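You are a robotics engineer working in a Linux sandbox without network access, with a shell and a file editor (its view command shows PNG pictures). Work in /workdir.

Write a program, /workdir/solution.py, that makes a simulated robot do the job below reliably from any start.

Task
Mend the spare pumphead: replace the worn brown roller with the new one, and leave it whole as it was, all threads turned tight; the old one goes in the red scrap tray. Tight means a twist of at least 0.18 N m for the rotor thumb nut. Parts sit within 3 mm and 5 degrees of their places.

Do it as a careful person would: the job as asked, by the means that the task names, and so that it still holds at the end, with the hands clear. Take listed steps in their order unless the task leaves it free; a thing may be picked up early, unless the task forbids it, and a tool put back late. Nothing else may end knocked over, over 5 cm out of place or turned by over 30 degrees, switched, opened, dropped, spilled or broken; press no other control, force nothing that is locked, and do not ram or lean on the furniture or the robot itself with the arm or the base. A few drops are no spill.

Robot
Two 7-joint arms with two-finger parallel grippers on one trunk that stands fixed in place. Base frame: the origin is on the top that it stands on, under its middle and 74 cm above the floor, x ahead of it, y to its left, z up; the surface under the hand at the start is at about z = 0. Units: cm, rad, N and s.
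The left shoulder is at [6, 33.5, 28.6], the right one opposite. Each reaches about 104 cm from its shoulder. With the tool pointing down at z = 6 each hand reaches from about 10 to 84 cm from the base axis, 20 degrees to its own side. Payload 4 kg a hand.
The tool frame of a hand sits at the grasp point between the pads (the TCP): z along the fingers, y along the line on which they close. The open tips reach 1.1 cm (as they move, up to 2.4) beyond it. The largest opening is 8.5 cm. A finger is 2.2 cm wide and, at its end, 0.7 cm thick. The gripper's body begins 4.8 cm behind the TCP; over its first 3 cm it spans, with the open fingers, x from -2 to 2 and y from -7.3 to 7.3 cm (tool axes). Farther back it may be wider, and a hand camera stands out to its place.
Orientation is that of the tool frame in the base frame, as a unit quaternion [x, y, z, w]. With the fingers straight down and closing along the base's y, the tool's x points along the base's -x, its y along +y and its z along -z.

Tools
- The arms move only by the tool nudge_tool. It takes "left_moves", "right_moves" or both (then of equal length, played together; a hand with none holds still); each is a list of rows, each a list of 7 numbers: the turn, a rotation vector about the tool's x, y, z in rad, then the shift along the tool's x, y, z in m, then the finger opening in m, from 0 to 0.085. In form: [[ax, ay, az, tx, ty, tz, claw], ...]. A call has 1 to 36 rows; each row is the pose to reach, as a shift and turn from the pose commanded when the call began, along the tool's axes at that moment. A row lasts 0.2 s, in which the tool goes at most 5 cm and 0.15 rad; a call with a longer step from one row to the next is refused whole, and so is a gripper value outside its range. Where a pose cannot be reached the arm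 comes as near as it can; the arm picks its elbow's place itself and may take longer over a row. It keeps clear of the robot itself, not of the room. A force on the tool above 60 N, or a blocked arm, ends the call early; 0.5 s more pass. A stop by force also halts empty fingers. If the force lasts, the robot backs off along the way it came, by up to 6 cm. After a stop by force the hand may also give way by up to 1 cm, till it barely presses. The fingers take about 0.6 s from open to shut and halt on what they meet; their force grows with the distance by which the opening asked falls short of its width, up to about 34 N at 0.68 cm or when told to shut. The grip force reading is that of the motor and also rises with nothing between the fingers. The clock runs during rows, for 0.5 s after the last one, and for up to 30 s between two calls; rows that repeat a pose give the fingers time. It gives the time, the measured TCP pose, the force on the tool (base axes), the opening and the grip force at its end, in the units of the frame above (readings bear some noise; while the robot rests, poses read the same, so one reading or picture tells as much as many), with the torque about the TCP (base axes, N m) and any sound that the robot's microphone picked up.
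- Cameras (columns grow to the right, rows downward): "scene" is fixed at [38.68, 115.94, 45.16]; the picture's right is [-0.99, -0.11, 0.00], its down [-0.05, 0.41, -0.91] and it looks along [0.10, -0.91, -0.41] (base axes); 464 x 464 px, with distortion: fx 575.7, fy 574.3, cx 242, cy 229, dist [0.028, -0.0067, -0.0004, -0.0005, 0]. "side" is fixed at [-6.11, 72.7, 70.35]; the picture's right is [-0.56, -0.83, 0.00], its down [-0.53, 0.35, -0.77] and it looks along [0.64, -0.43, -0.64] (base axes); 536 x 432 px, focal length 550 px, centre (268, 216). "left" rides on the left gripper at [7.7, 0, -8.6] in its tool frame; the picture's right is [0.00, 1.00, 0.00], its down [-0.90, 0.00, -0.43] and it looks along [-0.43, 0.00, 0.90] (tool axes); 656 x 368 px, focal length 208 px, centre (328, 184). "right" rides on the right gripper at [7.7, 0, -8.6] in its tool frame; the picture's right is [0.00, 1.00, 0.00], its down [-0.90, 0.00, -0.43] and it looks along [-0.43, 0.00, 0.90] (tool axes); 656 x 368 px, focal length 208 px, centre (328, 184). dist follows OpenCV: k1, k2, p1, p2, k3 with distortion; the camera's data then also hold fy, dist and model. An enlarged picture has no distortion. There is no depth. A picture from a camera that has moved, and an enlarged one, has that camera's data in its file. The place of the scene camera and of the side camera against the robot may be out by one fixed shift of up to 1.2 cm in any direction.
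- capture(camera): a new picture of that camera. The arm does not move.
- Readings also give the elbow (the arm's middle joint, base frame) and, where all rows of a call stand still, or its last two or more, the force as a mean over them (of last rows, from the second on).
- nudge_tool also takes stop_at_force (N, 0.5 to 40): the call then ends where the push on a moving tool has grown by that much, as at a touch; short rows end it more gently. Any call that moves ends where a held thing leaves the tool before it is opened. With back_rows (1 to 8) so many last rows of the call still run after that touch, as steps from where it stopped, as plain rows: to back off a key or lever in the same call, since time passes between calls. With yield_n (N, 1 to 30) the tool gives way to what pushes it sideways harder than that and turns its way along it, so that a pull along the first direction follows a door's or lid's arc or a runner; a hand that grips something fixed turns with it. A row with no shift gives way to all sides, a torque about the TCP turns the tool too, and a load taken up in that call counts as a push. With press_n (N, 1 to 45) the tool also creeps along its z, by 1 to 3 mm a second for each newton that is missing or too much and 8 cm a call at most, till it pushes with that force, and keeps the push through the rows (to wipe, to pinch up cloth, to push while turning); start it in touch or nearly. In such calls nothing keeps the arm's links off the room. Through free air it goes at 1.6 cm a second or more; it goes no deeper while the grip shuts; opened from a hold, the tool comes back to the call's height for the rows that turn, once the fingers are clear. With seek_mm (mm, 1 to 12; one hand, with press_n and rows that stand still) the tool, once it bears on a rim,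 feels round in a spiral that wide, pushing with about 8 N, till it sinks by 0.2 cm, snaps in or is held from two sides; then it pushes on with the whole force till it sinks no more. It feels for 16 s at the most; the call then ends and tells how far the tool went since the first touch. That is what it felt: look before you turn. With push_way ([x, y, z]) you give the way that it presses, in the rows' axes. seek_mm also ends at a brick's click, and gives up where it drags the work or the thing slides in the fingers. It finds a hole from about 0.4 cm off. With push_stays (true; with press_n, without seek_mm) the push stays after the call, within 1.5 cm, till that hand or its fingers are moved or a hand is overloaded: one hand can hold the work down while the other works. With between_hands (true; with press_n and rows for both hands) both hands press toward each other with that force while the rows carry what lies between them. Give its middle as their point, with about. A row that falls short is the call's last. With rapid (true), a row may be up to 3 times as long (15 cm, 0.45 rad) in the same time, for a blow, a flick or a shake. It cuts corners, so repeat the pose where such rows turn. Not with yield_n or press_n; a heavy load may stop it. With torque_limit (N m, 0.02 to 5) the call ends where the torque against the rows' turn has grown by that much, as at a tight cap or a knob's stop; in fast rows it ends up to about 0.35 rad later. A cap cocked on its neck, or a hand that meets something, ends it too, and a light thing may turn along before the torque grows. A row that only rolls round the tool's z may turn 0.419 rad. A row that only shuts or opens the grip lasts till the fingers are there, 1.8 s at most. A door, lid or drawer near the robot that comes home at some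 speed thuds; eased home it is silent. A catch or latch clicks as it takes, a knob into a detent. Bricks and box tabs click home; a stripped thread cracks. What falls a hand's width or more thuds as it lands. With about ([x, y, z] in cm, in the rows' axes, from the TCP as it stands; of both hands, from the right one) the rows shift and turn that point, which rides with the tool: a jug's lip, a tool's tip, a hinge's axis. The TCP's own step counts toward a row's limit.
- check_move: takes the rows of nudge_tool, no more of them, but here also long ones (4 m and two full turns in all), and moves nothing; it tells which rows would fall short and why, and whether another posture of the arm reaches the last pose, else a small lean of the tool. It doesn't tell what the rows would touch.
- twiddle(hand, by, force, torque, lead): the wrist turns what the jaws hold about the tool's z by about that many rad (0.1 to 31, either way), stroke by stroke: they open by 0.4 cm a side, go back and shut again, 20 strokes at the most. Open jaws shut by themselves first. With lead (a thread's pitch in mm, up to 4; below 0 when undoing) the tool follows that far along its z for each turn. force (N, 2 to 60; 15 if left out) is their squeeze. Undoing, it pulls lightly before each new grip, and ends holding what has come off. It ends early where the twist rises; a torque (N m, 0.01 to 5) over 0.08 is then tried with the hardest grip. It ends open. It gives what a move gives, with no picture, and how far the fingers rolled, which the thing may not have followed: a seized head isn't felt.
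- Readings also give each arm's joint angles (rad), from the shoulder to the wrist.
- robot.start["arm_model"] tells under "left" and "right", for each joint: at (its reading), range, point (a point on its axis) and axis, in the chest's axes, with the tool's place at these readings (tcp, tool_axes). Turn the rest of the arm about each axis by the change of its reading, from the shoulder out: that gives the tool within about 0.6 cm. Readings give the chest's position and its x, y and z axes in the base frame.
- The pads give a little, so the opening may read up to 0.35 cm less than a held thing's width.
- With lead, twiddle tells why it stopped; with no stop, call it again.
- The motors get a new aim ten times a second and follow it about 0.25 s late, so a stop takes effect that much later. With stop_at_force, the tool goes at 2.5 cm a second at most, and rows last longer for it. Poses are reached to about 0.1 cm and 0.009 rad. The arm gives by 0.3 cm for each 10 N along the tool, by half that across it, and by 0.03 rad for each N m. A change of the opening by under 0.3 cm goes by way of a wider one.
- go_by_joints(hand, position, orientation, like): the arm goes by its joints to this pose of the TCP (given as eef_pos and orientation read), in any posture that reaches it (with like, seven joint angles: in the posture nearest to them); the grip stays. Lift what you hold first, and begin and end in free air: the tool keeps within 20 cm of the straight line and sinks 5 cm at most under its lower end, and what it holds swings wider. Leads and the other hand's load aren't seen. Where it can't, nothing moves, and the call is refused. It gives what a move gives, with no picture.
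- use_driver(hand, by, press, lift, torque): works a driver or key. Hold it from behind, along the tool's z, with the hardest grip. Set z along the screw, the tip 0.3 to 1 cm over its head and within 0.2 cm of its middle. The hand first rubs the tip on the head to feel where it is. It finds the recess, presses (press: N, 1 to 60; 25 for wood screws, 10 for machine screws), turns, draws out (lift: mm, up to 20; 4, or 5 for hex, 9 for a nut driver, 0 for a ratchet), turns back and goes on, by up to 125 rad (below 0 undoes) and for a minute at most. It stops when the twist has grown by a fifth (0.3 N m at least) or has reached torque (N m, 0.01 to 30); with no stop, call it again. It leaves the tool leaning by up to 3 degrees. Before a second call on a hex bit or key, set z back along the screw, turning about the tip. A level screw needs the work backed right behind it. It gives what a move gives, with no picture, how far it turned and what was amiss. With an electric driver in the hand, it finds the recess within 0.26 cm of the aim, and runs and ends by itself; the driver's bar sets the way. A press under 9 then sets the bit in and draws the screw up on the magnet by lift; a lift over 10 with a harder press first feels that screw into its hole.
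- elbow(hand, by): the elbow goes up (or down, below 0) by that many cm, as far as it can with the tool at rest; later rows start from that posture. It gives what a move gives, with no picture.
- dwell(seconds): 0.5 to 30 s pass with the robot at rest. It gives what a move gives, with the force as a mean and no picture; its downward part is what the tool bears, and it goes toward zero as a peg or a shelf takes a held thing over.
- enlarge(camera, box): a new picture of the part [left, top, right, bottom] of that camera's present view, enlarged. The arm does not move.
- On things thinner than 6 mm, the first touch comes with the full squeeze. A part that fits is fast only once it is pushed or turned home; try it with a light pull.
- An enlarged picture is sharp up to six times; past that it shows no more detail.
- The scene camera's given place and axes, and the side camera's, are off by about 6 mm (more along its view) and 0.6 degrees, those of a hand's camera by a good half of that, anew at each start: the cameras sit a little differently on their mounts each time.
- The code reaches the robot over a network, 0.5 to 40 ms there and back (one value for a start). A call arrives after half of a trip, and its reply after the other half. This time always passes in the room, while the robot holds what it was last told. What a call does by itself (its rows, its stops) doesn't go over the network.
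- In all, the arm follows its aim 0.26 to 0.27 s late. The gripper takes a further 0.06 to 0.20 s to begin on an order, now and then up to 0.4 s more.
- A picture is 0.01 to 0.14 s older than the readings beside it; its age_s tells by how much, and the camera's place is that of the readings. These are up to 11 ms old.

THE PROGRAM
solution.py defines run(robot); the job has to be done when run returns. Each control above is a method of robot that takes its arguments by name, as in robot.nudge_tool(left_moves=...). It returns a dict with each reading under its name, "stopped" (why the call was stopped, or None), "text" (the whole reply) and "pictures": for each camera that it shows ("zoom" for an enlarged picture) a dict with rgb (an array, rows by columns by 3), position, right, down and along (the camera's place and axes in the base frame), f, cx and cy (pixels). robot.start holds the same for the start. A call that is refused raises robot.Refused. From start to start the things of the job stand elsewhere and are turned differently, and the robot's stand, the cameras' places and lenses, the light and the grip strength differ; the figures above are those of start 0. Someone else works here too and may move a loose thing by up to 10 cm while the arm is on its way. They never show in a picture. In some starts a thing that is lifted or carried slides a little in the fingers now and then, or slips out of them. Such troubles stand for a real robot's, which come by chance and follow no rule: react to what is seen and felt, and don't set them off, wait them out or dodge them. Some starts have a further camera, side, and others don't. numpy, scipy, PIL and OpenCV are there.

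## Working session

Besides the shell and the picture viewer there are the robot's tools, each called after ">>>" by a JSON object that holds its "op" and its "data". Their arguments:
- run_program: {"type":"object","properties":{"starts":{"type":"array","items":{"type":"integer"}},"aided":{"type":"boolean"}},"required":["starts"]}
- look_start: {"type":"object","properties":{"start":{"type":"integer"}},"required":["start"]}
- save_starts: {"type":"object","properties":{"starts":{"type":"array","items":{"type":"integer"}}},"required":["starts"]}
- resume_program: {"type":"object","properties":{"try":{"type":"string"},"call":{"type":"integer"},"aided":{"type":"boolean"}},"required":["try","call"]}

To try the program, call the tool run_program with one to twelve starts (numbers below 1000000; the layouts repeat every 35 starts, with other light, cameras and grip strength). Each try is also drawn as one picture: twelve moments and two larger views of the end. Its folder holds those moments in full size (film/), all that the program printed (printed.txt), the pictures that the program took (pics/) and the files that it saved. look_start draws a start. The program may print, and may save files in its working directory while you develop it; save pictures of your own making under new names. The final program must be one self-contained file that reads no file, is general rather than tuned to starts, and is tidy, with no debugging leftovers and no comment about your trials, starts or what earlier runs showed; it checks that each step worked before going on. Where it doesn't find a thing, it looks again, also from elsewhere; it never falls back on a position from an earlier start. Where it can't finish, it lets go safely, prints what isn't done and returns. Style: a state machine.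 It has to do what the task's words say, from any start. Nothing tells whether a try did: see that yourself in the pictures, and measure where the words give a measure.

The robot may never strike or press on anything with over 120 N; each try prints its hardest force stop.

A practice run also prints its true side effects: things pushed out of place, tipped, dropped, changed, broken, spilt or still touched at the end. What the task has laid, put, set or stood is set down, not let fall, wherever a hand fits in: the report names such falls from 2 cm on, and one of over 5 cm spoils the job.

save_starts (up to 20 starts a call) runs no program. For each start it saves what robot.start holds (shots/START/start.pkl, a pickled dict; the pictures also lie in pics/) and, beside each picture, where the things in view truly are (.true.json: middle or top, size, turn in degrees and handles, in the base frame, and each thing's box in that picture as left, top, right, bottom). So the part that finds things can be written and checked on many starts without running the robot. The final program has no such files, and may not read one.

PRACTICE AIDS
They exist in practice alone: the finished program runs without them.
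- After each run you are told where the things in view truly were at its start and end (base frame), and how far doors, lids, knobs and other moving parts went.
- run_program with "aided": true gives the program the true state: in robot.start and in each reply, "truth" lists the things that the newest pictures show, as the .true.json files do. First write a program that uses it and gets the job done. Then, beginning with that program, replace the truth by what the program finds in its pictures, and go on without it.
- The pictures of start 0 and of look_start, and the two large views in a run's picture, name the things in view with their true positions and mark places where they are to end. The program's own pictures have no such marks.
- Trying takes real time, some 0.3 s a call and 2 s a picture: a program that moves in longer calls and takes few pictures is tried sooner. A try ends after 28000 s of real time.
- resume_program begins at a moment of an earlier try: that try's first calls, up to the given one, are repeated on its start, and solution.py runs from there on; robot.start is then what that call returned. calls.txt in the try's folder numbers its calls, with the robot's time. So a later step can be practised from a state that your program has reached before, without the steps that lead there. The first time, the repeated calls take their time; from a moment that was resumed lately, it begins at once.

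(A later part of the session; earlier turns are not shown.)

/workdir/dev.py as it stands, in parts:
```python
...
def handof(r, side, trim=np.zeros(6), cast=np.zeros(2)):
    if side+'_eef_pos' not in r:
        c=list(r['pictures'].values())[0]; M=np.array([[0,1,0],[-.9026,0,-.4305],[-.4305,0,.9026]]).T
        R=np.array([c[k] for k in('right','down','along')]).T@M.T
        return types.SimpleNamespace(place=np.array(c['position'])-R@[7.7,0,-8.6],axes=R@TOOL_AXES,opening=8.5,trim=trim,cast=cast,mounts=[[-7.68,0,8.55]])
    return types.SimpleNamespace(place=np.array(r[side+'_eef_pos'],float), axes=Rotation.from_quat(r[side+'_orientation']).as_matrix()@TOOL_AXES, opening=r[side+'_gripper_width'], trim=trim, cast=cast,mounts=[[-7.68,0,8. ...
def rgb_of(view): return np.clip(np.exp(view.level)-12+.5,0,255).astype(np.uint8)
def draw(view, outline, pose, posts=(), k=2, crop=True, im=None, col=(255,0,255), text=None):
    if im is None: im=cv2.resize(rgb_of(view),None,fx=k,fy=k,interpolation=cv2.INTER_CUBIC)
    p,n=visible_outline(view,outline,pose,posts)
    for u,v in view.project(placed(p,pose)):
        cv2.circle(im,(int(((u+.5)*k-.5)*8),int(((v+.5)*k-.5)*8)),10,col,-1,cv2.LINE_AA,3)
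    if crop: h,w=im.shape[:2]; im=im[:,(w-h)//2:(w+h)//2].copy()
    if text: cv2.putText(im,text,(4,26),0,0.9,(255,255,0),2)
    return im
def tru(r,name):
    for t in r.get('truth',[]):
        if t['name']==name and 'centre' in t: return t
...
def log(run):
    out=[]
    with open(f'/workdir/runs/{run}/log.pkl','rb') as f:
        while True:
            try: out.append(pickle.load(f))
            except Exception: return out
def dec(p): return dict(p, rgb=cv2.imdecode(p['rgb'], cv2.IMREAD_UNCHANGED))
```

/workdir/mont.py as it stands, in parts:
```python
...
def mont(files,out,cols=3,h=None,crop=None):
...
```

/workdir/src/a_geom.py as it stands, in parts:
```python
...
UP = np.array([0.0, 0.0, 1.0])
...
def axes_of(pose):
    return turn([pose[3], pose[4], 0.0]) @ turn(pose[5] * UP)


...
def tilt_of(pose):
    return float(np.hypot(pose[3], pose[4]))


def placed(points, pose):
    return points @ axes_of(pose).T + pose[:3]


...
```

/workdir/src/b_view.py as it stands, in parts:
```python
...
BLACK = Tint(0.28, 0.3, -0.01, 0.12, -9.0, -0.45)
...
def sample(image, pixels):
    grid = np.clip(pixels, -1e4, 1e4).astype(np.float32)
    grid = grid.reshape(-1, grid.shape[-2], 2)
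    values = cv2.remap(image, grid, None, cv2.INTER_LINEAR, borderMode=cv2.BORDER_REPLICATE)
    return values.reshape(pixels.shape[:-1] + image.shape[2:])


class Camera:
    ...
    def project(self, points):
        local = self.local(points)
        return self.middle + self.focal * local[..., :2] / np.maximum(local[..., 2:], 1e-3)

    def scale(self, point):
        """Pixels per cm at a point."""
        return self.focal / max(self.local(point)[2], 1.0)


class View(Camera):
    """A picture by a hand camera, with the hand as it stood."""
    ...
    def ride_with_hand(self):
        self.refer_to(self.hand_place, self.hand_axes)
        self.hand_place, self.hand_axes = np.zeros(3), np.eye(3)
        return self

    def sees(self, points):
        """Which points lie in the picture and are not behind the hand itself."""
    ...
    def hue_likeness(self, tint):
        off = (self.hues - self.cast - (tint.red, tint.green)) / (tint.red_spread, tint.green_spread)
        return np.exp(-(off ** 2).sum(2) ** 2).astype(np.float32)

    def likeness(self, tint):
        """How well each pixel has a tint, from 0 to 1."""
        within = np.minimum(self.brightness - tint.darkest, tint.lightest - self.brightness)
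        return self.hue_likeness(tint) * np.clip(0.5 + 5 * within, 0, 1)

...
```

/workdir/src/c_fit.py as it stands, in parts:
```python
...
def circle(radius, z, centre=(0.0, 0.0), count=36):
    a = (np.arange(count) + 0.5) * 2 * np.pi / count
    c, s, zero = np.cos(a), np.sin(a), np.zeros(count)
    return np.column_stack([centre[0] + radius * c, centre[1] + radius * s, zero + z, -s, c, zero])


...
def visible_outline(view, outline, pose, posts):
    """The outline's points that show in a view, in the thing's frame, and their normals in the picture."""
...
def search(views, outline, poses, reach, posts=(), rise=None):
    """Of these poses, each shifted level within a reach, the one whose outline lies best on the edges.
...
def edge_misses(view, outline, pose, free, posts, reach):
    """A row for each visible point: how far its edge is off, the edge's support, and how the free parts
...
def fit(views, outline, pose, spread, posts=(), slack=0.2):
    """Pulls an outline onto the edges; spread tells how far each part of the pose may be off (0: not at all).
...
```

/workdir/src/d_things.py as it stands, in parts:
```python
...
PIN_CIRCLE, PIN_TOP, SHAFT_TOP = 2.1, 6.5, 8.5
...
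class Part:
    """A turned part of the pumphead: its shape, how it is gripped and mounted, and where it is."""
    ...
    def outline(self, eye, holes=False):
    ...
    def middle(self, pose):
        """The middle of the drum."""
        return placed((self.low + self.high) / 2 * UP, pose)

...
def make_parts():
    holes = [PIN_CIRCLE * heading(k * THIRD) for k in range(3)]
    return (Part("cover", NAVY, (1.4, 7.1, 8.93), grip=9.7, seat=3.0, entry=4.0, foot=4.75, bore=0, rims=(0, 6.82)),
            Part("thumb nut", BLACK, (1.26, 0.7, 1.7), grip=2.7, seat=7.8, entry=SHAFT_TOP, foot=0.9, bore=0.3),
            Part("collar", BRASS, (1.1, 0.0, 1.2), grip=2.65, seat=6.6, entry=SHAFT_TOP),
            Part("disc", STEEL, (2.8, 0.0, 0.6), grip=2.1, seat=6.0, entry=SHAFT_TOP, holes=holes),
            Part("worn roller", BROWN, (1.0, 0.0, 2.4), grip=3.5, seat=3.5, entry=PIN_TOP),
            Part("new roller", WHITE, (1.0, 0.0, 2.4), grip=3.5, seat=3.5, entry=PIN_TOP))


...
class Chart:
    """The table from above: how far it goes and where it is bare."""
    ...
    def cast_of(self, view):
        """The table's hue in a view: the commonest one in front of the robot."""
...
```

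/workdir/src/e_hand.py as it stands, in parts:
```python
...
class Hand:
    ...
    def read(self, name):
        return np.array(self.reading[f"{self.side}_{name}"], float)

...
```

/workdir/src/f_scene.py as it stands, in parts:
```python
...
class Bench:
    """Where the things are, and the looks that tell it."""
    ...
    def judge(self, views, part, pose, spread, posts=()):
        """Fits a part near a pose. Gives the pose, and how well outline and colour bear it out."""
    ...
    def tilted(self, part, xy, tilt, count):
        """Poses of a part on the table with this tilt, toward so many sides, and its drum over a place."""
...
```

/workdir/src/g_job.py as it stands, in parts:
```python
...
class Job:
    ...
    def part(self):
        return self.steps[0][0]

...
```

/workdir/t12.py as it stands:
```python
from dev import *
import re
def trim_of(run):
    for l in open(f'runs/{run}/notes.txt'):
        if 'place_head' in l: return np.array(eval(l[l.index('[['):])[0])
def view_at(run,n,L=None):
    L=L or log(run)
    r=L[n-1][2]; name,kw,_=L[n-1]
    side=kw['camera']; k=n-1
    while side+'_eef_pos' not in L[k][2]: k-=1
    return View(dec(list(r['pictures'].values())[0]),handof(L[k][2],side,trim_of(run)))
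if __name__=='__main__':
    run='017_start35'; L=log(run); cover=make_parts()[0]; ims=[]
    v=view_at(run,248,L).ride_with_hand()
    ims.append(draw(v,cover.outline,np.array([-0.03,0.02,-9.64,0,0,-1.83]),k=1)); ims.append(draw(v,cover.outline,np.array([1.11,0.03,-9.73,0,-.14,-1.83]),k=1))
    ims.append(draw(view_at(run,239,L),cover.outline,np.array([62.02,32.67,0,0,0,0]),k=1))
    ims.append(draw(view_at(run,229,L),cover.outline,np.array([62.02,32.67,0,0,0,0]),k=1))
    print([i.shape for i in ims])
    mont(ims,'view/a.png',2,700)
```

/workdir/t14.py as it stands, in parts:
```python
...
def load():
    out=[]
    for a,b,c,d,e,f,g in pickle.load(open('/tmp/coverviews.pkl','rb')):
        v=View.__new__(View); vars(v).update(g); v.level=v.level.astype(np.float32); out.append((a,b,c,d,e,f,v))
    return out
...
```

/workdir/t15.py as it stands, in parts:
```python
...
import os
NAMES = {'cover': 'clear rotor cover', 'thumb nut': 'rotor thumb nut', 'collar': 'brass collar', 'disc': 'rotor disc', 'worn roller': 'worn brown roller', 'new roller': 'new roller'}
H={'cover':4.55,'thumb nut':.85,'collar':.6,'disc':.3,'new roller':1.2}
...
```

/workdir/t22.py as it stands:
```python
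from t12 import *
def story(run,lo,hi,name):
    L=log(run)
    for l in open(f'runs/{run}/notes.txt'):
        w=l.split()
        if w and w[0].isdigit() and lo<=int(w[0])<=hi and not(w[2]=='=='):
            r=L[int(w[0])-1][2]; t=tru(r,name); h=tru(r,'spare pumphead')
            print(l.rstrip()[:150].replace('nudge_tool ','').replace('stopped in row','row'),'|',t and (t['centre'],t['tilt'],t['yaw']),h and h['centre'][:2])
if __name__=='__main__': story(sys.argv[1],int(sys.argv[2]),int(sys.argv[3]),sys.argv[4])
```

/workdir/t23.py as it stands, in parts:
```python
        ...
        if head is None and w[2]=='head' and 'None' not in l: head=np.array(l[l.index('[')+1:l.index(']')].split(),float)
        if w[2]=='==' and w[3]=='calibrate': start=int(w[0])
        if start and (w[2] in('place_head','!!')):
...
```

View /workdir/view/a.png

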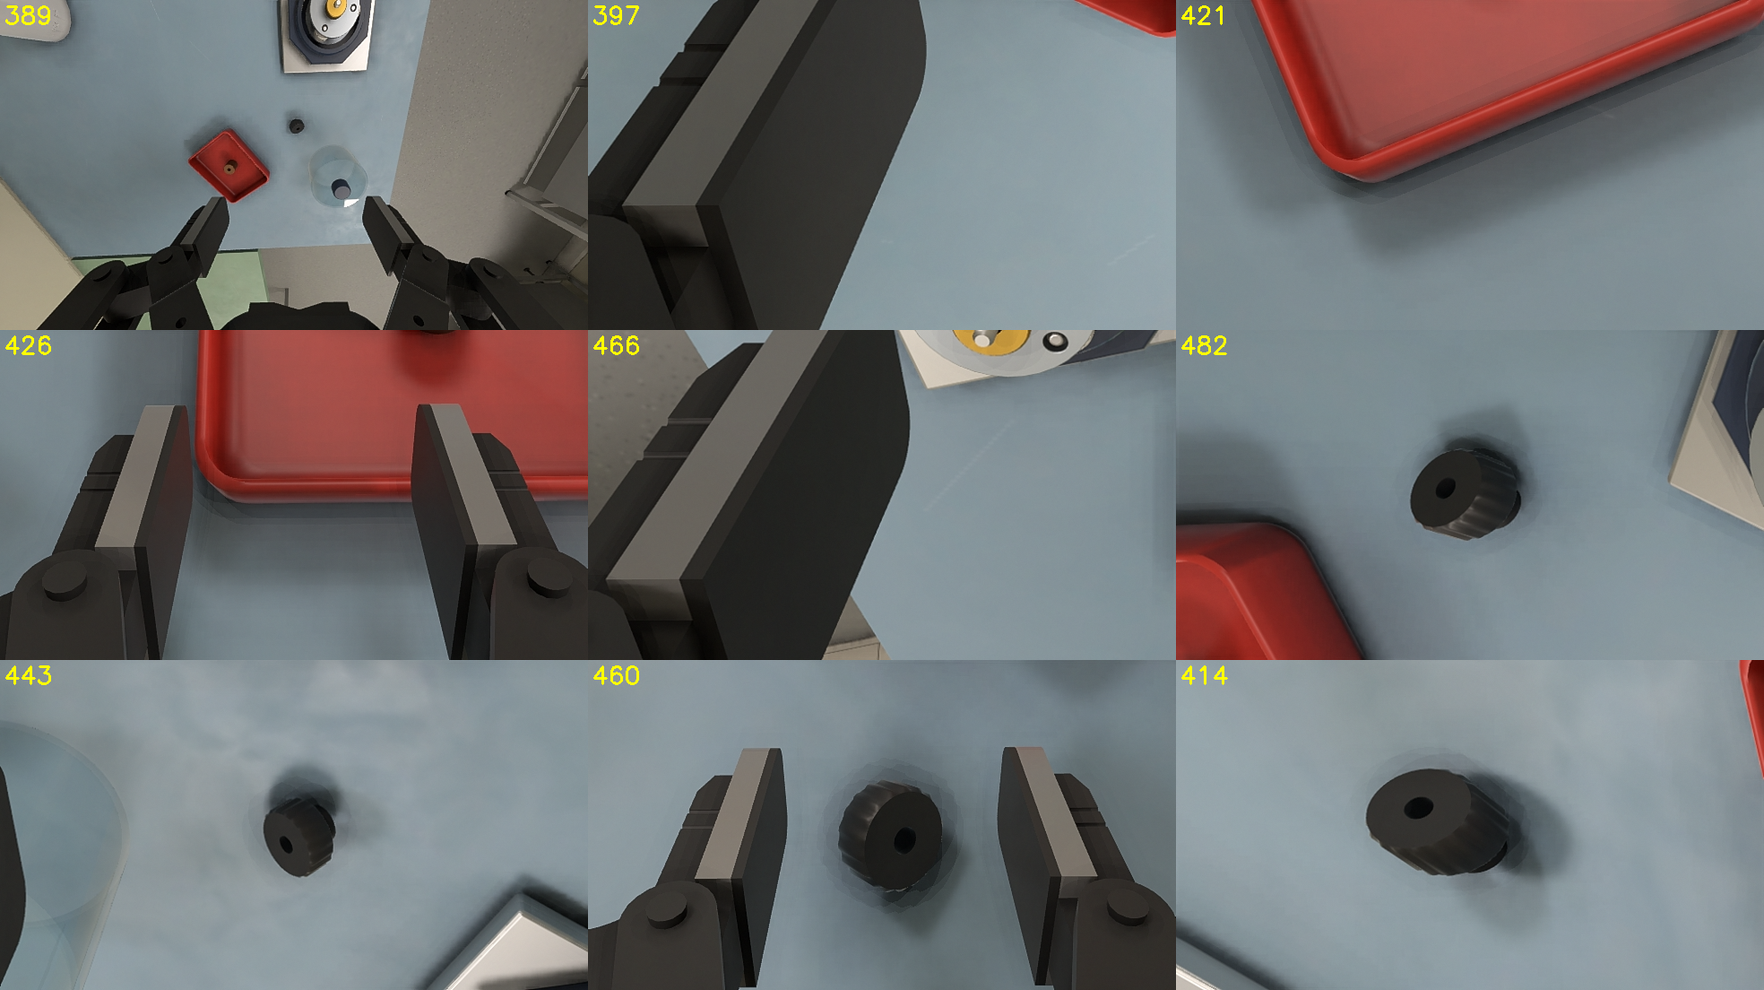

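```bash
cd /workdir; cat > t27.py <<'E'
from t12 import *
run='018_start49'; L=log(run); ims=[]
b=Bench([]) 
for n,c in ((482,(36.6,-22.6)),(443,(44.4,-21.4)),(414,(44.4,-21.4)),(460,(36.6,-22.6))):
    v=view_at(run,n,L)
    for dr,foot in (((1.26,0.7,1.7),0.9),((1.26,0.5,1.7),0.7)):
        nut=Part("thumb nut", BLACK, dr, grip=2.7, seat=7.8, entry=SHAFT_TOP, foot=foot, bore=0.3, rims=(0,))
        poses=b.tilted(nut,np.array(c),0.74,16)
        s=search([v],nut.outline,poses,1.0); p,sh=fit([v],nut.outline,s,[1,1,.03,.15,.15,0])
        print(n,dr,p,round(sh,2),np.degrees(tilt_of(p)))
        im=draw(v,nut.outline,p,k=3,crop=False); u=(v.project(nut.middle(p))*3).astype(int); R=int(v.scale(p[:3])*3*2)
        ims.append(im[max(u[1]-R,0):u[1]+R,max(u[0]-R,0):u[0]+R])
ims=[np.clip((i/255.)**0.6*255,0,255).astype(np.uint8) for i in ims]
mont(ims,'view/a.png',4,420)
E
python t27.py
```

```text
482 (1.26, 0.7, 1.7) [ 37.245 -22.594   0.607  -0.053  -0.718   0.   ] 0.71 41.23232359536733
482 (1.26, 0.5, 1.7) [ 37.262 -22.754   0.437  -0.014  -0.735   0.   ] 0.81 42.103853670178374
443 (1.26, 0.7, 1.7) [ 43.815 -21.501   0.608   0.216   0.669   0.   ] 0.7 40.28457784357085
443 (1.26, 0.5, 1.7) [ 43.861 -21.396   0.473   0.19    0.71    0.   ] 0.79 42.11120446595194
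414 (1.26, 0.7, 1.7) [ 43.842 -21.45    0.607   0.234   0.672   0.   ] 0.7 40.767753653986375
414 (1.26, 0.5, 1.7) [ 43.854 -21.332   0.473   0.199   0.701   0.   ] 0.81 41.76768212748026
460 (1.26, 0.7, 1.7) [ 37.212 -22.637   0.607   0.002  -0.736   0.   ] 0.91 42.170316992701885
460 (1.26, 0.5, 1.7) [ 37.218 -22.621   0.432   0.031  -0.799   0.   ] 0.82 45.83466596070725
```

View /workdir/view/a.png

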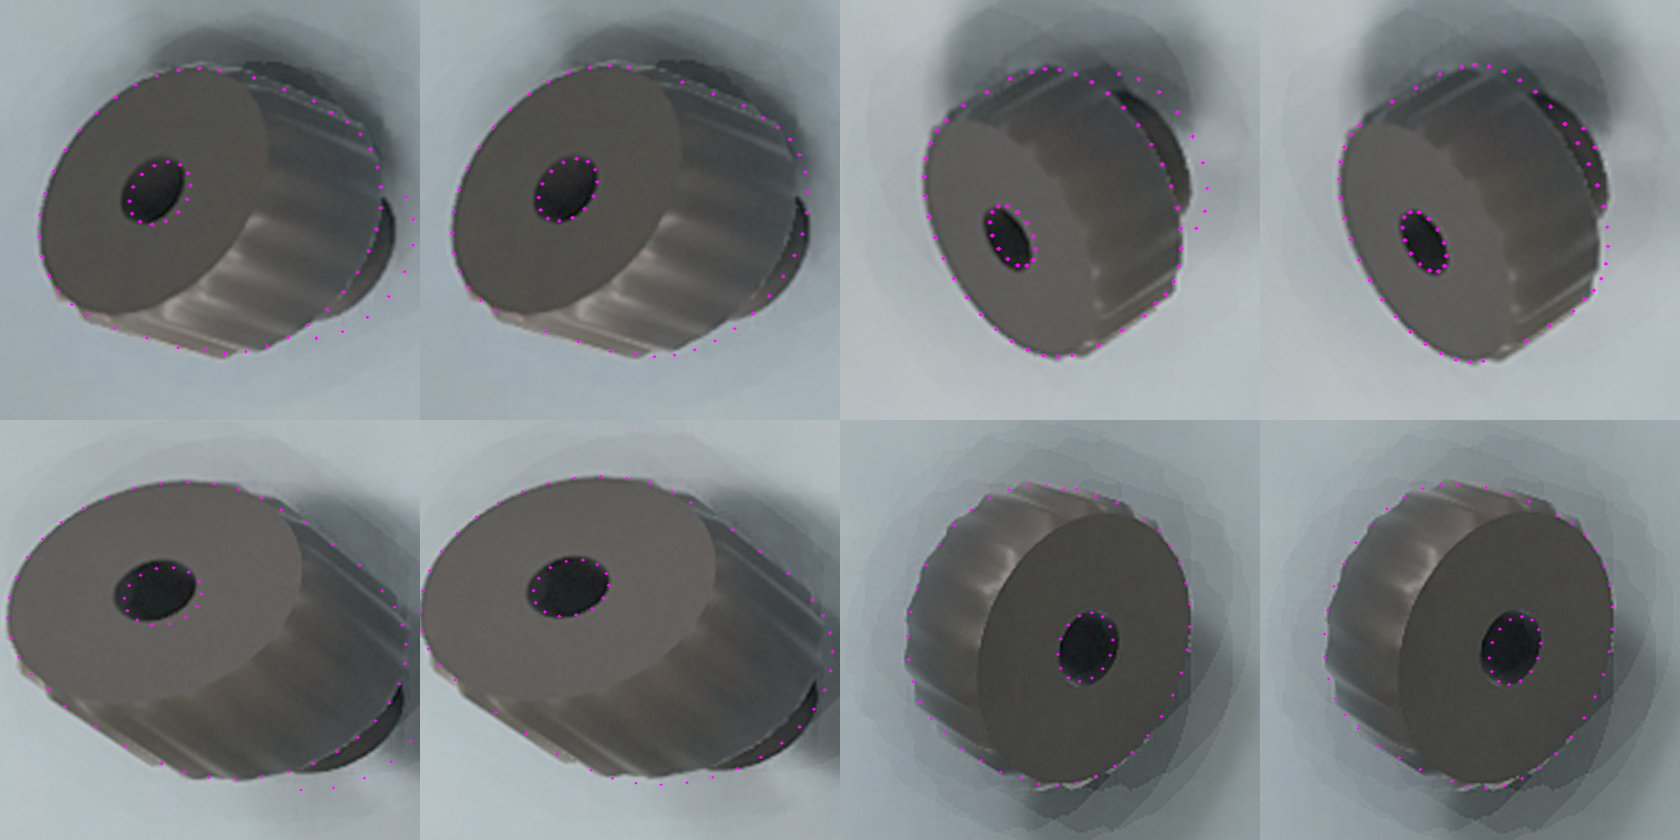

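```bash
cd /workdir; cat > t27.py <<'E'
from t12 import *
run='018_start49'; L=log(run); ims=[]
b=Bench([]) 
V=[(view_at(run,n,L),np.array(p)) for n,p in ((482,[37.25,-22.7,.5,-.03,-.73,0]),(443,[43.85,-21.43,.5,.2,.7,0]),(414,[43.85,-21.4,.5,.2,.7,0]),(460,[37.2,-22.63,.5,0,-.74,0]),(502,[44.72,-22.51,1.26,-1.4,-.62,0]))]
R=[]
for rad in (1.24,1.27,1.3):
  for low in (.5,.55,.6,.65,.7):
    for foot in (.7,.75,.8,.85,.9):
        nut=Part("thumb nut", BLACK, (rad,low,1.7), grip=2.7, seat=7.8, entry=SHAFT_TOP, foot=foot, bore=0.3, rims=(0,))
        S=[]
        for v,s in V:
            p,sh=fit([v],nut.outline,s,[1,1,.2,.15,.15,0])
            rows=edge_misses(v,nut.outline,p,[0],(),0.08); S.append(np.mean(rows[:,1]*np.exp(-(rows[:,0]/.4)**2)))
        R.append((np.mean(S),rad,low,foot,np.round(S,2)))
for r in sorted(R,key=lambda r:-r[0])[:10]: print(r)
print([r for r in R if r[1:4]==(1.27,.7,.9)])
E
python t27.py
```

```text
(np.float64(0.7256428439796403), 1.24, 0.6, 0.75, array([0.76, 0.76, 0.7 , 0.68, 0.73]))
(np.float64(0.7203615787576838), 1.24, 0.6, 0.7, array([0.73, 0.77, 0.7 , 0.68, 0.73]))
(np.float64(0.7139042716054944), 1.24, 0.55, 0.75, array([0.72, 0.74, 0.73, 0.67, 0.7 ]))
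(np.float64(0.7063668018105174), 1.27, 0.65, 0.7, array([0.69, 0.78, 0.71, 0.61, 0.74]))
(np.float64(0.7056915365155503), 1.27, 0.6, 0.75, array([0.68, 0.82, 0.7 , 0.61, 0.72]))
(np.float64(0.694932399741204), 1.24, 0.55, 0.7, array([0.68, 0.7 , 0.72, 0.67, 0.7 ]))
(np.float64(0.6946186636079779), 1.27, 0.6, 0.7, array([0.65, 0.81, 0.69, 0.61, 0.72]))
(np.float64(0.6887962832874951), 1.24, 0.55, 0.8, array([0.71, 0.67, 0.69, 0.67, 0.7 ]))
(np.float64(0.6856729332775928), 1.24, 0.6, 0.8, array([0.7 , 0.68, 0.64, 0.68, 0.73]))
(np.float64(0.6824481744015646), 1.27, 0.65, 0.75, array([0.67, 0.72, 0.68, 0.61, 0.74]))
[(np.float64(0.5914362930489436), 1.27, 0.7, 0.9, array([0.54, 0.55, 0.57, 0.6 , 0.7 ]))]
```

```bash
cd /workdir; python - <<'E'
import re
p='src/d_things.py'; s=open(p).read()
s=s.replace('''            Part("thumb nut", BLACK, (1.26, 0.7, 1.7), grip=2.7, seat=7.8, entry=SHAFT_TOP, foot=0.9, bore=0.3),
''','''            Part("thumb nut", BLACK, (1.25, 0.6, 1.7), grip=2.7, seat=7.8, entry=SHAFT_TOP, foot=0.75, rims=(0,)),
''')
open(p,'w').write(s)
E
cat > t28.py <<'E'
# all recorded judge results: visible fraction, colour shares, truth
from t12 import *
import os
cv2.setNumThreads(1)
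from multiprocessing import Pool
NAMES={'cover': 'clear rotor cover', 'thumb nut': 'rotor thumb nut', 'collar': 'brass collar', 'disc': 'rotor disc', 'worn roller': 'worn brown roller', 'new roller': 'new roller'}
H={'cover':4.55,'thumb nut':.85,'collar':.6,'disc':.3,'new roller':1.2,'worn roller':1.2}
def one(run):
    L=log(run); P={p.name:p for p in make_parts()}; out=[]; state=None; casts={}
    if trim_of(run) is None: return []
    ch=Chart()
    for name,kw,r in L:
        if name=='capture' and kw['camera'] not in casts:
            k=[i for i,x in enumerate(L) if x[2] is r][0]; j=k
            while kw['camera']+'_eef_pos' not in L[j][2]: j-=1
            casts[kw['camera']]=ch.cast_of(View(dec(r['pictures'][kw['camera']]),handof(L[j][2],kw['camera'])))
    for l in open(f'runs/{run}/notes.txt'):
        w=l.split()
        if len(w)<4 or not w[0].isdigit(): continue
        if w[2]=='==': state=w[3]
        if w[2]=='judge':
            name=l[l.index('judge')+6:l.index('[')].strip(); pose=np.array(l[l.index('[')+1:l.index(']')].split(),float); sc=float(w[-1]); n=int(w[0])
            if sc<.5 or L[n-1][0]!='enlarge': continue
            v=view_at(run,n,L); v.cast=casts[L[n-1][1]['camera']]; part=P[name]; inhand=abs(pose[0])<3 and abs(pose[1])<3
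            if state=='calibrate': pass
            t=None
            for j in range(n-1,max(n-30,0),-1):
                t=t or tru(L[j][2],NAMES[name])
            if inhand: v=v.ride_with_hand(); err=0
            else: err=np.linalg.norm(placed(H[name]*UP,pose)-t['centre']) if t else np.nan
            vis=len(visible_outline(v,part.outline,pose,())[0])/len(part.outline((v.place-pose[:3])@axes_of(pose)))
            body=placed(circle(0.6*part.radius,part.high-0.2,count=24)[:,:3],pose); seen=v.sees(body); px=v.project(body)
            h=np.mean([0]+list(sample(v.hue_likeness(part.tint),px)[seen])); f=np.mean([0]+list(sample(v.likeness(part.tint),px)[seen]))
            out.append((run,n,state,name,inhand,sc,err,vis,h,f,t and t['tilt'],np.degrees(tilt_of(pose))))
    return out
if __name__=='__main__':
    runs=[r for r in sorted(os.listdir('runs')) if r[:3] in sys.argv[1:]]
    with Pool(2) as p: R=sum(p.map(one,runs,1),[])
    pickle.dump(R,open('/tmp/judge.pkl','wb')); print(len(R))
E
timeout 570 python t28.py 016 017 018
```

```text
1653
```

```bash
cd /workdir; python - <<'E'
import pickle,numpy as np
np.set_printoptions(precision=2,suppress=True)
R=pickle.load(open('/tmp/judge.pkl','rb'))
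for name in ('cover','thumb nut','collar','disc','worn roller','new roller'):
    for kind,f in (('inhand',lambda r:r[4] and r[5]>.6),('true',lambda r:not r[4] and r[6]<.8 and r[5]>.6)):
        X=np.array([r[7:10] for r in R if r[3]==name and f(r)])
        if len(X): print(name.ljust(12),kind.ljust(7),len(X),'vis',np.percentile(X[:,0],[0,5,50]),'hue',np.percentile(X[:,1],[0,5,50]),'full',np.percentile(X[:,2],[0,5,50]))
print()
for r in R:
    if not r[4] and r[6]>3 and r[5]>.66: print(*[f'{x:.2f}' if isinstance(x,float) else x for x in r])
E
```

```text
cover        inhand  72 vis [0.78 0.78 0.89] hue [0.47 0.53 0.82] full [0.47 0.52 0.82]
cover        true    175 vis [0.6  0.93 0.96] hue [0.28 0.6  0.93] full [0.04 0.36 0.92]
thumb nut    inhand  94 vis [0.91 0.93 1.  ] hue [0.89 0.91 0.96] full [0.44 0.83 0.96]
thumb nut    true    224 vis [1. 1. 1.] hue [0.69 0.89 0.96] full [0.37 0.83 0.96]
collar       inhand  81 vis [0.86 0.88 0.95] hue [0.91 0.93 0.96] full [0.91 0.93 0.96]
collar       true    161 vis [1. 1. 1.] hue [0.62 0.81 0.96] full [0.62 0.81 0.96]
disc         inhand  104 vis [0.96 0.96 1.  ] hue [0.68 0.86 0.93] full [0.67 0.86 0.93]
disc         true    182 vis [1. 1. 1.] hue [0.6  0.76 0.94] full [0.6  0.76 0.94]
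worn roller  true    39 vis [1. 1. 1.] hue [0.75 0.77 0.96] full [0.75 0.77 0.96]
new roller   inhand  103 vis [0.78 0.84 0.91] hue [0.87 0.95 0.96] full [0.08 0.25 0.41]
new roller   true    188 vis [0.44 1.   1.  ] hue [0.67 0.87 0.96] full [0.32 0.8  0.96]

016_start25 194 reach_loose thumb nut False 0.82 4.62 1.00 0.96 0.96 0 0.00
016_start33 28 calibrate new roller False 0.70 32.92 0.69 0.89 0.89 0 101.69
016_start34 31 calibrate new roller False 0.83 34.11 0.55 0.87 0.87 0 103.72
018_start44 181 hunt disc False 0.75 10.98 1.00 0.96 0.96 0 0.00
018_start49 397 hunt thumb nut False 0.88 31.61 0.43 0.94 0.94 42 89.28
018_start49 421 hunt thumb nut False 0.69 19.80 1.00 0.63 0.05 42 95.08
018_start49 426 reach_loose thumb nut False 0.78 19.61 1.00 0.68 0.01 42 96.89
018_start49 466 hunt thumb nut False 0.90 29.87 0.32 0.92 0.92 43 90.17
018_start50 292 hunt new roller False 0.78 50.44 0.47 0.92 0.23 0 87.45
018_start52 278 hunt thumb nut False 0.84 139.63 0.47 0.96 0.96 90 89.07
018_start52 295 hunt thumb nut False 0.80 149.05 1.00 0.91 0.84 90 91.18
018_start52 311 hunt thumb nut False 0.80 101.39 1.00 0.95 0.95 90 89.91
018_start52 334 hunt thumb nut False 0.75 122.95 1.00 0.95 0.00 90 88.20
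018_start52 382 hunt thumb nut False 0.75 99.65 1.00 0.95 0.95 90 89.87
018_start52 431 hunt thumb nut False 0.78 99.83 1.00 0.95 0.95 90 90.23
```

```bash
cd /workdir; cat > t26.py <<'E'
from t12 import *
# t26.py run:n ... : show the pictures of these calls, with the best judged pose
ims=[]; Ls={}; P={p.name:p for p in make_parts()}
for a in sys.argv[1:]:
    run,n=a.split(':'); L=Ls.setdefault(run,None) or log(run); Ls[run]=L
    v=view_at(run,int(n),L); J=[l for l in open(f'runs/{run}/notes.txt') if l.split()[0]==n and ' judge ' in l]
    im=rgb_of(v).copy()
    if J:
        l=max(J,key=lambda l:float(l.split()[-1])); part=P[l[l.index('judge')+6:l.index('[')].strip()]; pose=np.array(l[l.index('[')+1:l.index(']')].split(),float)
        if abs(pose[0])<3 and abs(pose[1])<3: v=v.ride_with_hand()
        im=draw(v,part.outline,pose,k=1,crop=False); print(a,l.strip())
    cv2.putText(im,a[4:],(4,26),0,0.9,(255,255,0),2); ims.append(im)
mont(ims,'view/a.png',3,330)
E
python t26.py 016_start33:28 016_start34:31 018_start44:181 018_start50:292 018_start52:334 018_start52:382;  awk '$1>=20 && $1<=32' runs/016_start33/notes.txt | cut -c1-150
```

```text
016_start33:28 28   36.7    judge new roller [50.87  2.97  1.    1.26 -1.25  0.  ] 0.70
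016_start34:31 31   39.4    judge new roller [46.15  7.9   0.99  1.28 -1.28  0.  ] 0.83
018_start44:181 181  425.3    judge disc [ 35.52 -41.99  -0.     0.     0.    -0.7 ] 0.75
018_start50:292 292  585.8    judge new roller [ 76.34 -40.6    0.99  -1.24   0.89   0.27] 0.78
018_start52:334 334  633.1    judge thumb nut [ 39.09 -30.73   1.25  -1.27  -0.87  -0.59] 0.75
018_start52:382 382  748.7    judge thumb nut [63.71 -9.67  1.22 -0.49 -1.49 -0.59] 0.75
  21   32.1    place_head [ 39.24 -10.53   0.     0.     0.     0.12] [[-0.175, -0.019, 0.007, 0.004, -0.002, -0.0]]
  24   34.5    tray [ 46.72 -28.81]
  28   36.7    judge new roller [49.91  2.12 -0.    0.    0.    0.  ] 0.08
  28   36.7    judge new roller [50.87  2.97  1.    1.26 -1.25  0.  ] 0.70
  28   36.7 == reach_mounted cover right
  30   38.6    head [-0.04 -0.01  0.    0.    0.   -0.  ]
  32   38.6    choose right [ 39.24 -10.53  12.7    3.78   0.  ] polar [40.13  0.05] of 24
```

View /workdir/view/a.png

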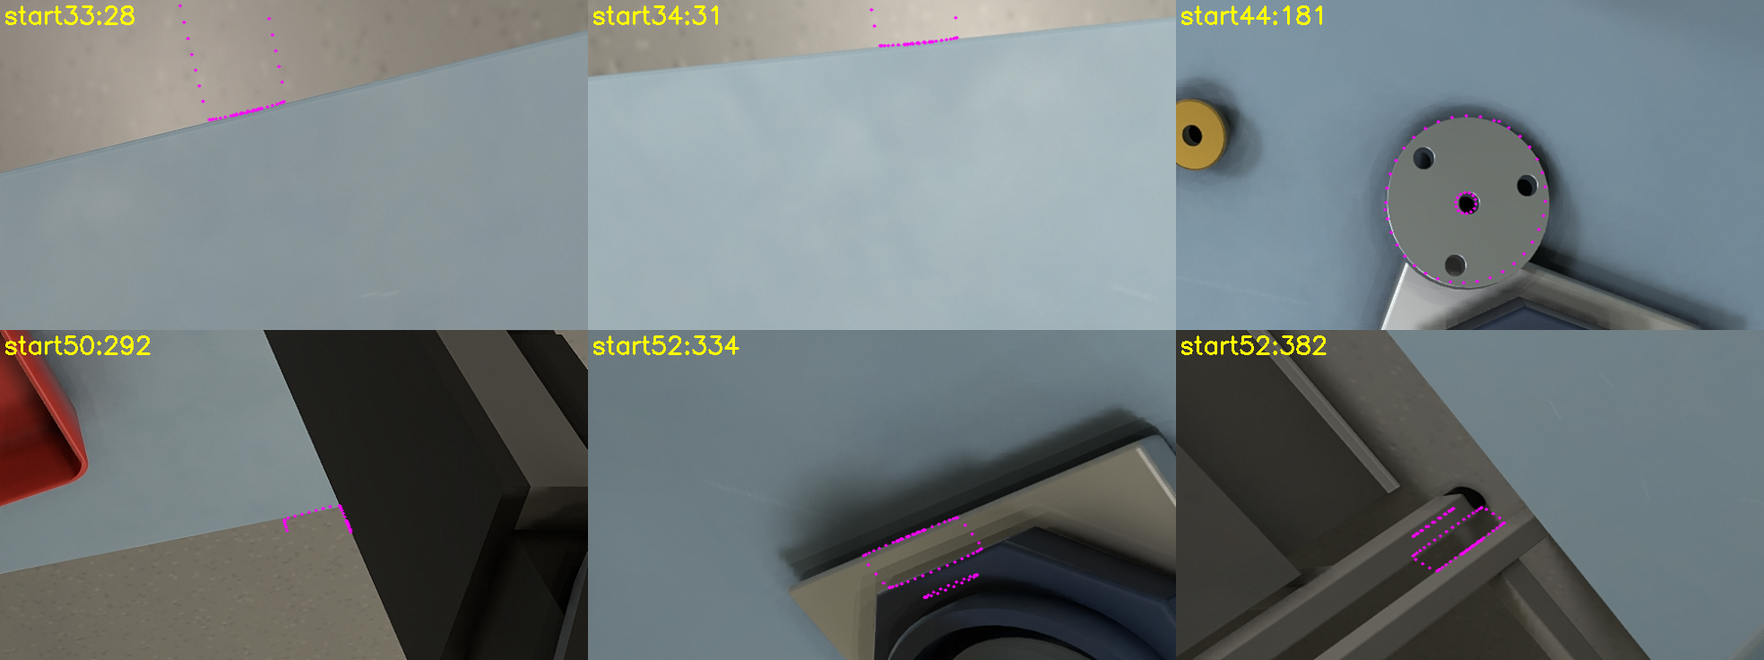

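```bash
cd /workdir; python t22.py 018_start39 244 306 'clear rotor cover' | cut -c1-200 | head -50; python - <<'E'
from t12 import *
L=log('018_start39'); print([i+1 for i in range(244,306) if L[i][0]=='capture'])
E
```

```text
 244  644.4    choose right [ 40.22 -40.14  12.62   1.76   0.  ] polar [34.96 -1.18] of 24 | ([37.6, -59.4, 5.7], 0, 40.0) [40.2, -40.2]
 244  644.4    drill at 6.96 | ([37.6, -59.4, 5.7], 0, 40.0) [40.2, -40.2]
 245  648.7   {} [40.54, -42.36, 20.32] F [-0.2, -0.7, 0.4] w 0.00 j7 -0.98   DRILL: the held thing left the tool | ([42.3, -73.0, 4.8], 90, 4.0) [40.2, -40.2]
 245  648.7 !! Trouble('the right hand did not get to its place (DRILL: the held thing left the tool)') | ([42.3, -73.0, 4.8], 90, 4.0) [40.2, -40.2]
 250  650.7    judge cover [ 58.11 -44.22   0.4    0.     0.    -0.4 ] 0.05 | ([42.3, -73.0, 4.8], 90, 4.0) [40.2, -40.2]
 250  650.7    judge cover [ 55.81 -50.72   4.74  -1.5    0.43  -0.4 ] 0.20 | ([42.3, -73.0, 4.8], 90, 4.0) [40.2, -40.2]
 254  656.6    judge cover [ 42.34 -65.44  -0.     0.     0.    -0.4 ] 0.28 | ([42.3, -73.0, 4.8], 90, 4.0) [40.2, -40.2]
 254  656.6    judge cover [ 42.15 -76.66   4.73  -1.56   0.02  -0.4 ] 0.18 | ([42.3, -73.0, 4.8], 90, 4.0) [40.2, -40.2]
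 255  656.6    judge cover [ 58.65 -43.7   -0.     0.     0.    -0.4 ] 0.04 | ([42.3, -73.0, 4.8], 90, 4.0) [40.2, -40.2]
 255  656.6    judge cover [ 61.97 -33.75   4.74   1.35  -0.77  -0.4 ] 0.23 | ([42.3, -73.0, 4.8], 90, 4.0) [40.2, -40.2]
 256  656.6    judge cover [ 57.71 -45.9    0.     0.     0.    -0.4 ] 0.04 | ([42.3, -73.0, 4.8], 90, 4.0) [40.2, -40.2]
 256  656.6    judge cover [ 63.93 -46.95   5.11  -0.78  -1.33  -0.4 ] 0.14 | ([42.3, -73.0, 4.8], 90, 4.0) [40.2, -40.2]
 261  664.6    judge cover [ 57.44 -44.22  -0.     0.     0.    -0.4 ] 0.07 | ([42.3, -73.0, 4.8], 90, 4.0) [40.2, -40.2]
 261  664.6    judge cover [ 64.4  -45.52   5.12  -0.46  -1.52  -0.4 ] 0.27 | ([42.3, -73.0, 4.8], 90, 4.0) [40.2, -40.2]
 262  664.6    judge cover [ 56.68 -49.55   0.     0.     0.    -0.4 ] 0.06 | ([42.3, -73.0, 4.8], 90, 4.0) [40.2, -40.2]
 262  664.6    judge cover [ 64.82 -48.88   5.12   0.03  -1.55  -0.4 ] 0.07 | ([42.3, -73.0, 4.8], 90, 4.0) [40.2, -40.2]
 269  674.7    head [-0.01  0.    0.    0.    0.   -0.  ] | ([42.3, -73.0, 4.8], 90, 4.0) [40.2, -40.2]
 269  674.7    comb cover None mid None true [42.3, -73.0, 4.8] tilt 90 cpu 71.07 | ([42.3, -73.0, 4.8], 90, 4.0) [40.2, -40.2]
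 274  713.5    judge cover [ 41.33 -68.11   0.     0.     0.    -0.4 ] 0.17 | ([42.3, -73.0, 4.8], 90, 4.0) [40.2, -40.2]
 274  713.5    judge cover [ 42.46 -77.     4.73  -1.5   -0.09  -0.4 ] 0.66 | ([42.3, -73.0, 4.8], 90, 4.0) [40.2, -40.2]
 275  713.5    judge cover [ 56.93 -49.04   0.     0.     0.    -0.4 ] 0.06 | ([42.3, -73.0, 4.8], 90, 4.0) [40.2, -40.2]
 275  713.5    judge cover [ 62.92 -47.42   5.12  -0.4   -1.5   -0.4 ] 0.22 | ([42.3, -73.0, 4.8], 90, 4.0) [40.2, -40.2]
 276  713.5    judge cover [ 58.03 -43.15   0.     0.     0.    -0.4 ] 0.06 | ([42.3, -73.0, 4.8], 90, 4.0) [40.2, -40.2]
 276  713.5    judge cover [ 63.14 -47.5    5.12  -0.4   -1.49  -0.4 ] 0.20 | ([42.3, -73.0, 4.8], 90, 4.0) [40.2, -40.2]
 280  719.4    judge cover [ 41.89 -70.14  -0.     0.     0.    -0.4 ] 0.16 | ([42.3, -73.0, 4.8], 90, 4.0) [40.2, -40.2]
 280  719.4    judge cover [ 42.48 -77.26   4.73  -1.63  -0.07  -0.4 ] 0.60 | ([42.3, -73.0, 4.8], 90, 4.0) [40.2, -40.2]
 281  719.4    judge cover [ 57.13 -52.23   0.     0.     0.    -0.4 ] 0.07 | ([42.3, -73.0, 4.8], 90, 4.0) [40.2, -40.2]
 281  719.4    judge cover [ 62.91 -52.74   4.71  -0.82  -1.38  -0.4 ] 0.25 | ([42.3, -73.0, 4.8], 90, 4.0) [40.2, -40.2]
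 282  719.4    judge cover [ 62.18 -57.29   0.     0.     0.    -0.4 ] 0.04 | ([42.3, -73.0, 4.8], 90, 4.0) [40.2, -40.2]
 282  719.4    judge cover [ 63.12 -47.86   5.14   1.38  -0.77  -0.4 ] 0.17 | ([42.3, -73.0, 4.8], 90, 4.0) [40.2, -40.2]
 286  723.7    judge cover [ 42.3  -67.49   0.     0.     0.    -0.4 ] 0.22 | ([42.3, -73.0, 4.8], 90, 4.0) [40.2, -40.2]
 286  723.7    judge cover [ 42.41 -77.03   4.73  -1.52  -0.04  -0.4 ] 0.63 | ([42.3, -73.0, 4.8], 90, 4.0) [40.2, -40.2]
 290  726.9    judge cover [ 42.54 -64.01  -0.     0.     0.    -0.4 ] 0.25 | ([42.3, -73.0, 4.8], 90, 4.0) [40.2, -40.2]
 290  726.9    judge cover [ 43.89 -75.05   4.73  -1.55  -0.36  -0.4 ] 0.16 | ([42.3, -73.0, 4.8], 90, 4.0) [40.2, -40.2]
 291  726.9    judge cover [ 58.87 -38.04   0.     0.     0.    -0.4 ] 0.06 | ([42.3, -73.0, 4.8], 90, 4.0) [40.2, -40.2]
 291  726.9    judge cover [ 63.9  -44.84   5.12  -1.13  -1.12  -0.4 ] 0.21 | ([42.3, -73.0, 4.8], 90, 4.0) [40.2, -40.2]
 295  731.4    judge cover [ 44.46 -67.44   0.     0.     0.    -0.4 ] 0.18 | ([42.3, -73.0, 4.8], 90, 4.0) [40.2, -40.2]
 295  731.4    judge cover [ 42.62 -77.16   4.73  -1.54  -0.02  -0.4 ] 0.61 | ([42.3, -73.0, 4.8], 90, 4.0) [40.2, -40.2]
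 296  731.4    judge cover [ 63.77 -43.58   0.4    0.     0.    -0.4 ] 0.05 | ([42.3, -73.0, 4.8], 90, 4.0) [40.2, -40.2]
 296  731.4    judge cover [ 61.89 -50.67   5.14  -1.5    0.38  -0.4 ] 0.07 | ([42.3, -73.0, 4.8], 90, 4.0) [40.2, -40.2]
 303  746.4    judge cover [ 40.67 -62.78   0.03   0.     0.    -0.4 ] 0.26 | ([42.3, -73.0, 4.8], 90, 4.0) [40.2, -40.2]
 303  746.4    judge cover [ 43.27 -73.18   4.72  -1.51  -0.36  -0.4 ] 0.16 | ([42.3, -73.0, 4.8], 90, 4.0) [40.2, -40.2]
 304  746.4    judge cover [ 57.13 -35.15  -0.04   0.     0.    -0.4 ] 0.05 | ([42.3, -73.0, 4.8], 90, 4.0) [40.2, -40.2]
 304  746.4    judge cover [ 62.7  -42.93   4.69  -1.11  -1.1   -0.4 ] 0.18 | ([42.3, -73.0, 4.8], 90, 4.0) [40.2, -40.2]
 305  746.4    judge cover [ 54.7  -40.38   0.03   0.     0.    -0.4 ] 0.05 | ([42.3, -73.0, 4.8], 90, 4.0) [40.2, -40.2]
 305  746.4    judge cover [ 63.27 -43.36   4.71  -0.81  -1.36  -0.4 ] 0.14 | ([42.3, -73.0, 4.8], 90, 4.0) [40.2, -40.2]
 305  746.4 !! Trouble('the cover is nowhere to be seen') | ([42.3, -73.0, 4.8], 90, 4.0) [40.2, -40.2]
[249, 253, 260, 273, 279, 285, 289, 294, 302]
```

```bash
cd /workdir; python t26.py 018_start39:274 018_start39:280 018_start39:286 018_start39:295 018_start39:254 018_start39:290
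```

```text
018_start39:274 274  713.5    judge cover [ 42.46 -77.     4.73  -1.5   -0.09  -0.4 ] 0.66
018_start39:280 280  719.4    judge cover [ 42.48 -77.26   4.73  -1.63  -0.07  -0.4 ] 0.60
018_start39:286 286  723.7    judge cover [ 42.41 -77.03   4.73  -1.52  -0.04  -0.4 ] 0.63
018_start39:295 295  731.4    judge cover [ 42.62 -77.16   4.73  -1.54  -0.02  -0.4 ] 0.61
018_start39:254 254  656.6    judge cover [ 42.34 -65.44  -0.     0.     0.    -0.4 ] 0.28
018_start39:290 290  726.9    judge cover [ 42.54 -64.01  -0.     0.     0.    -0.4 ] 0.25
```

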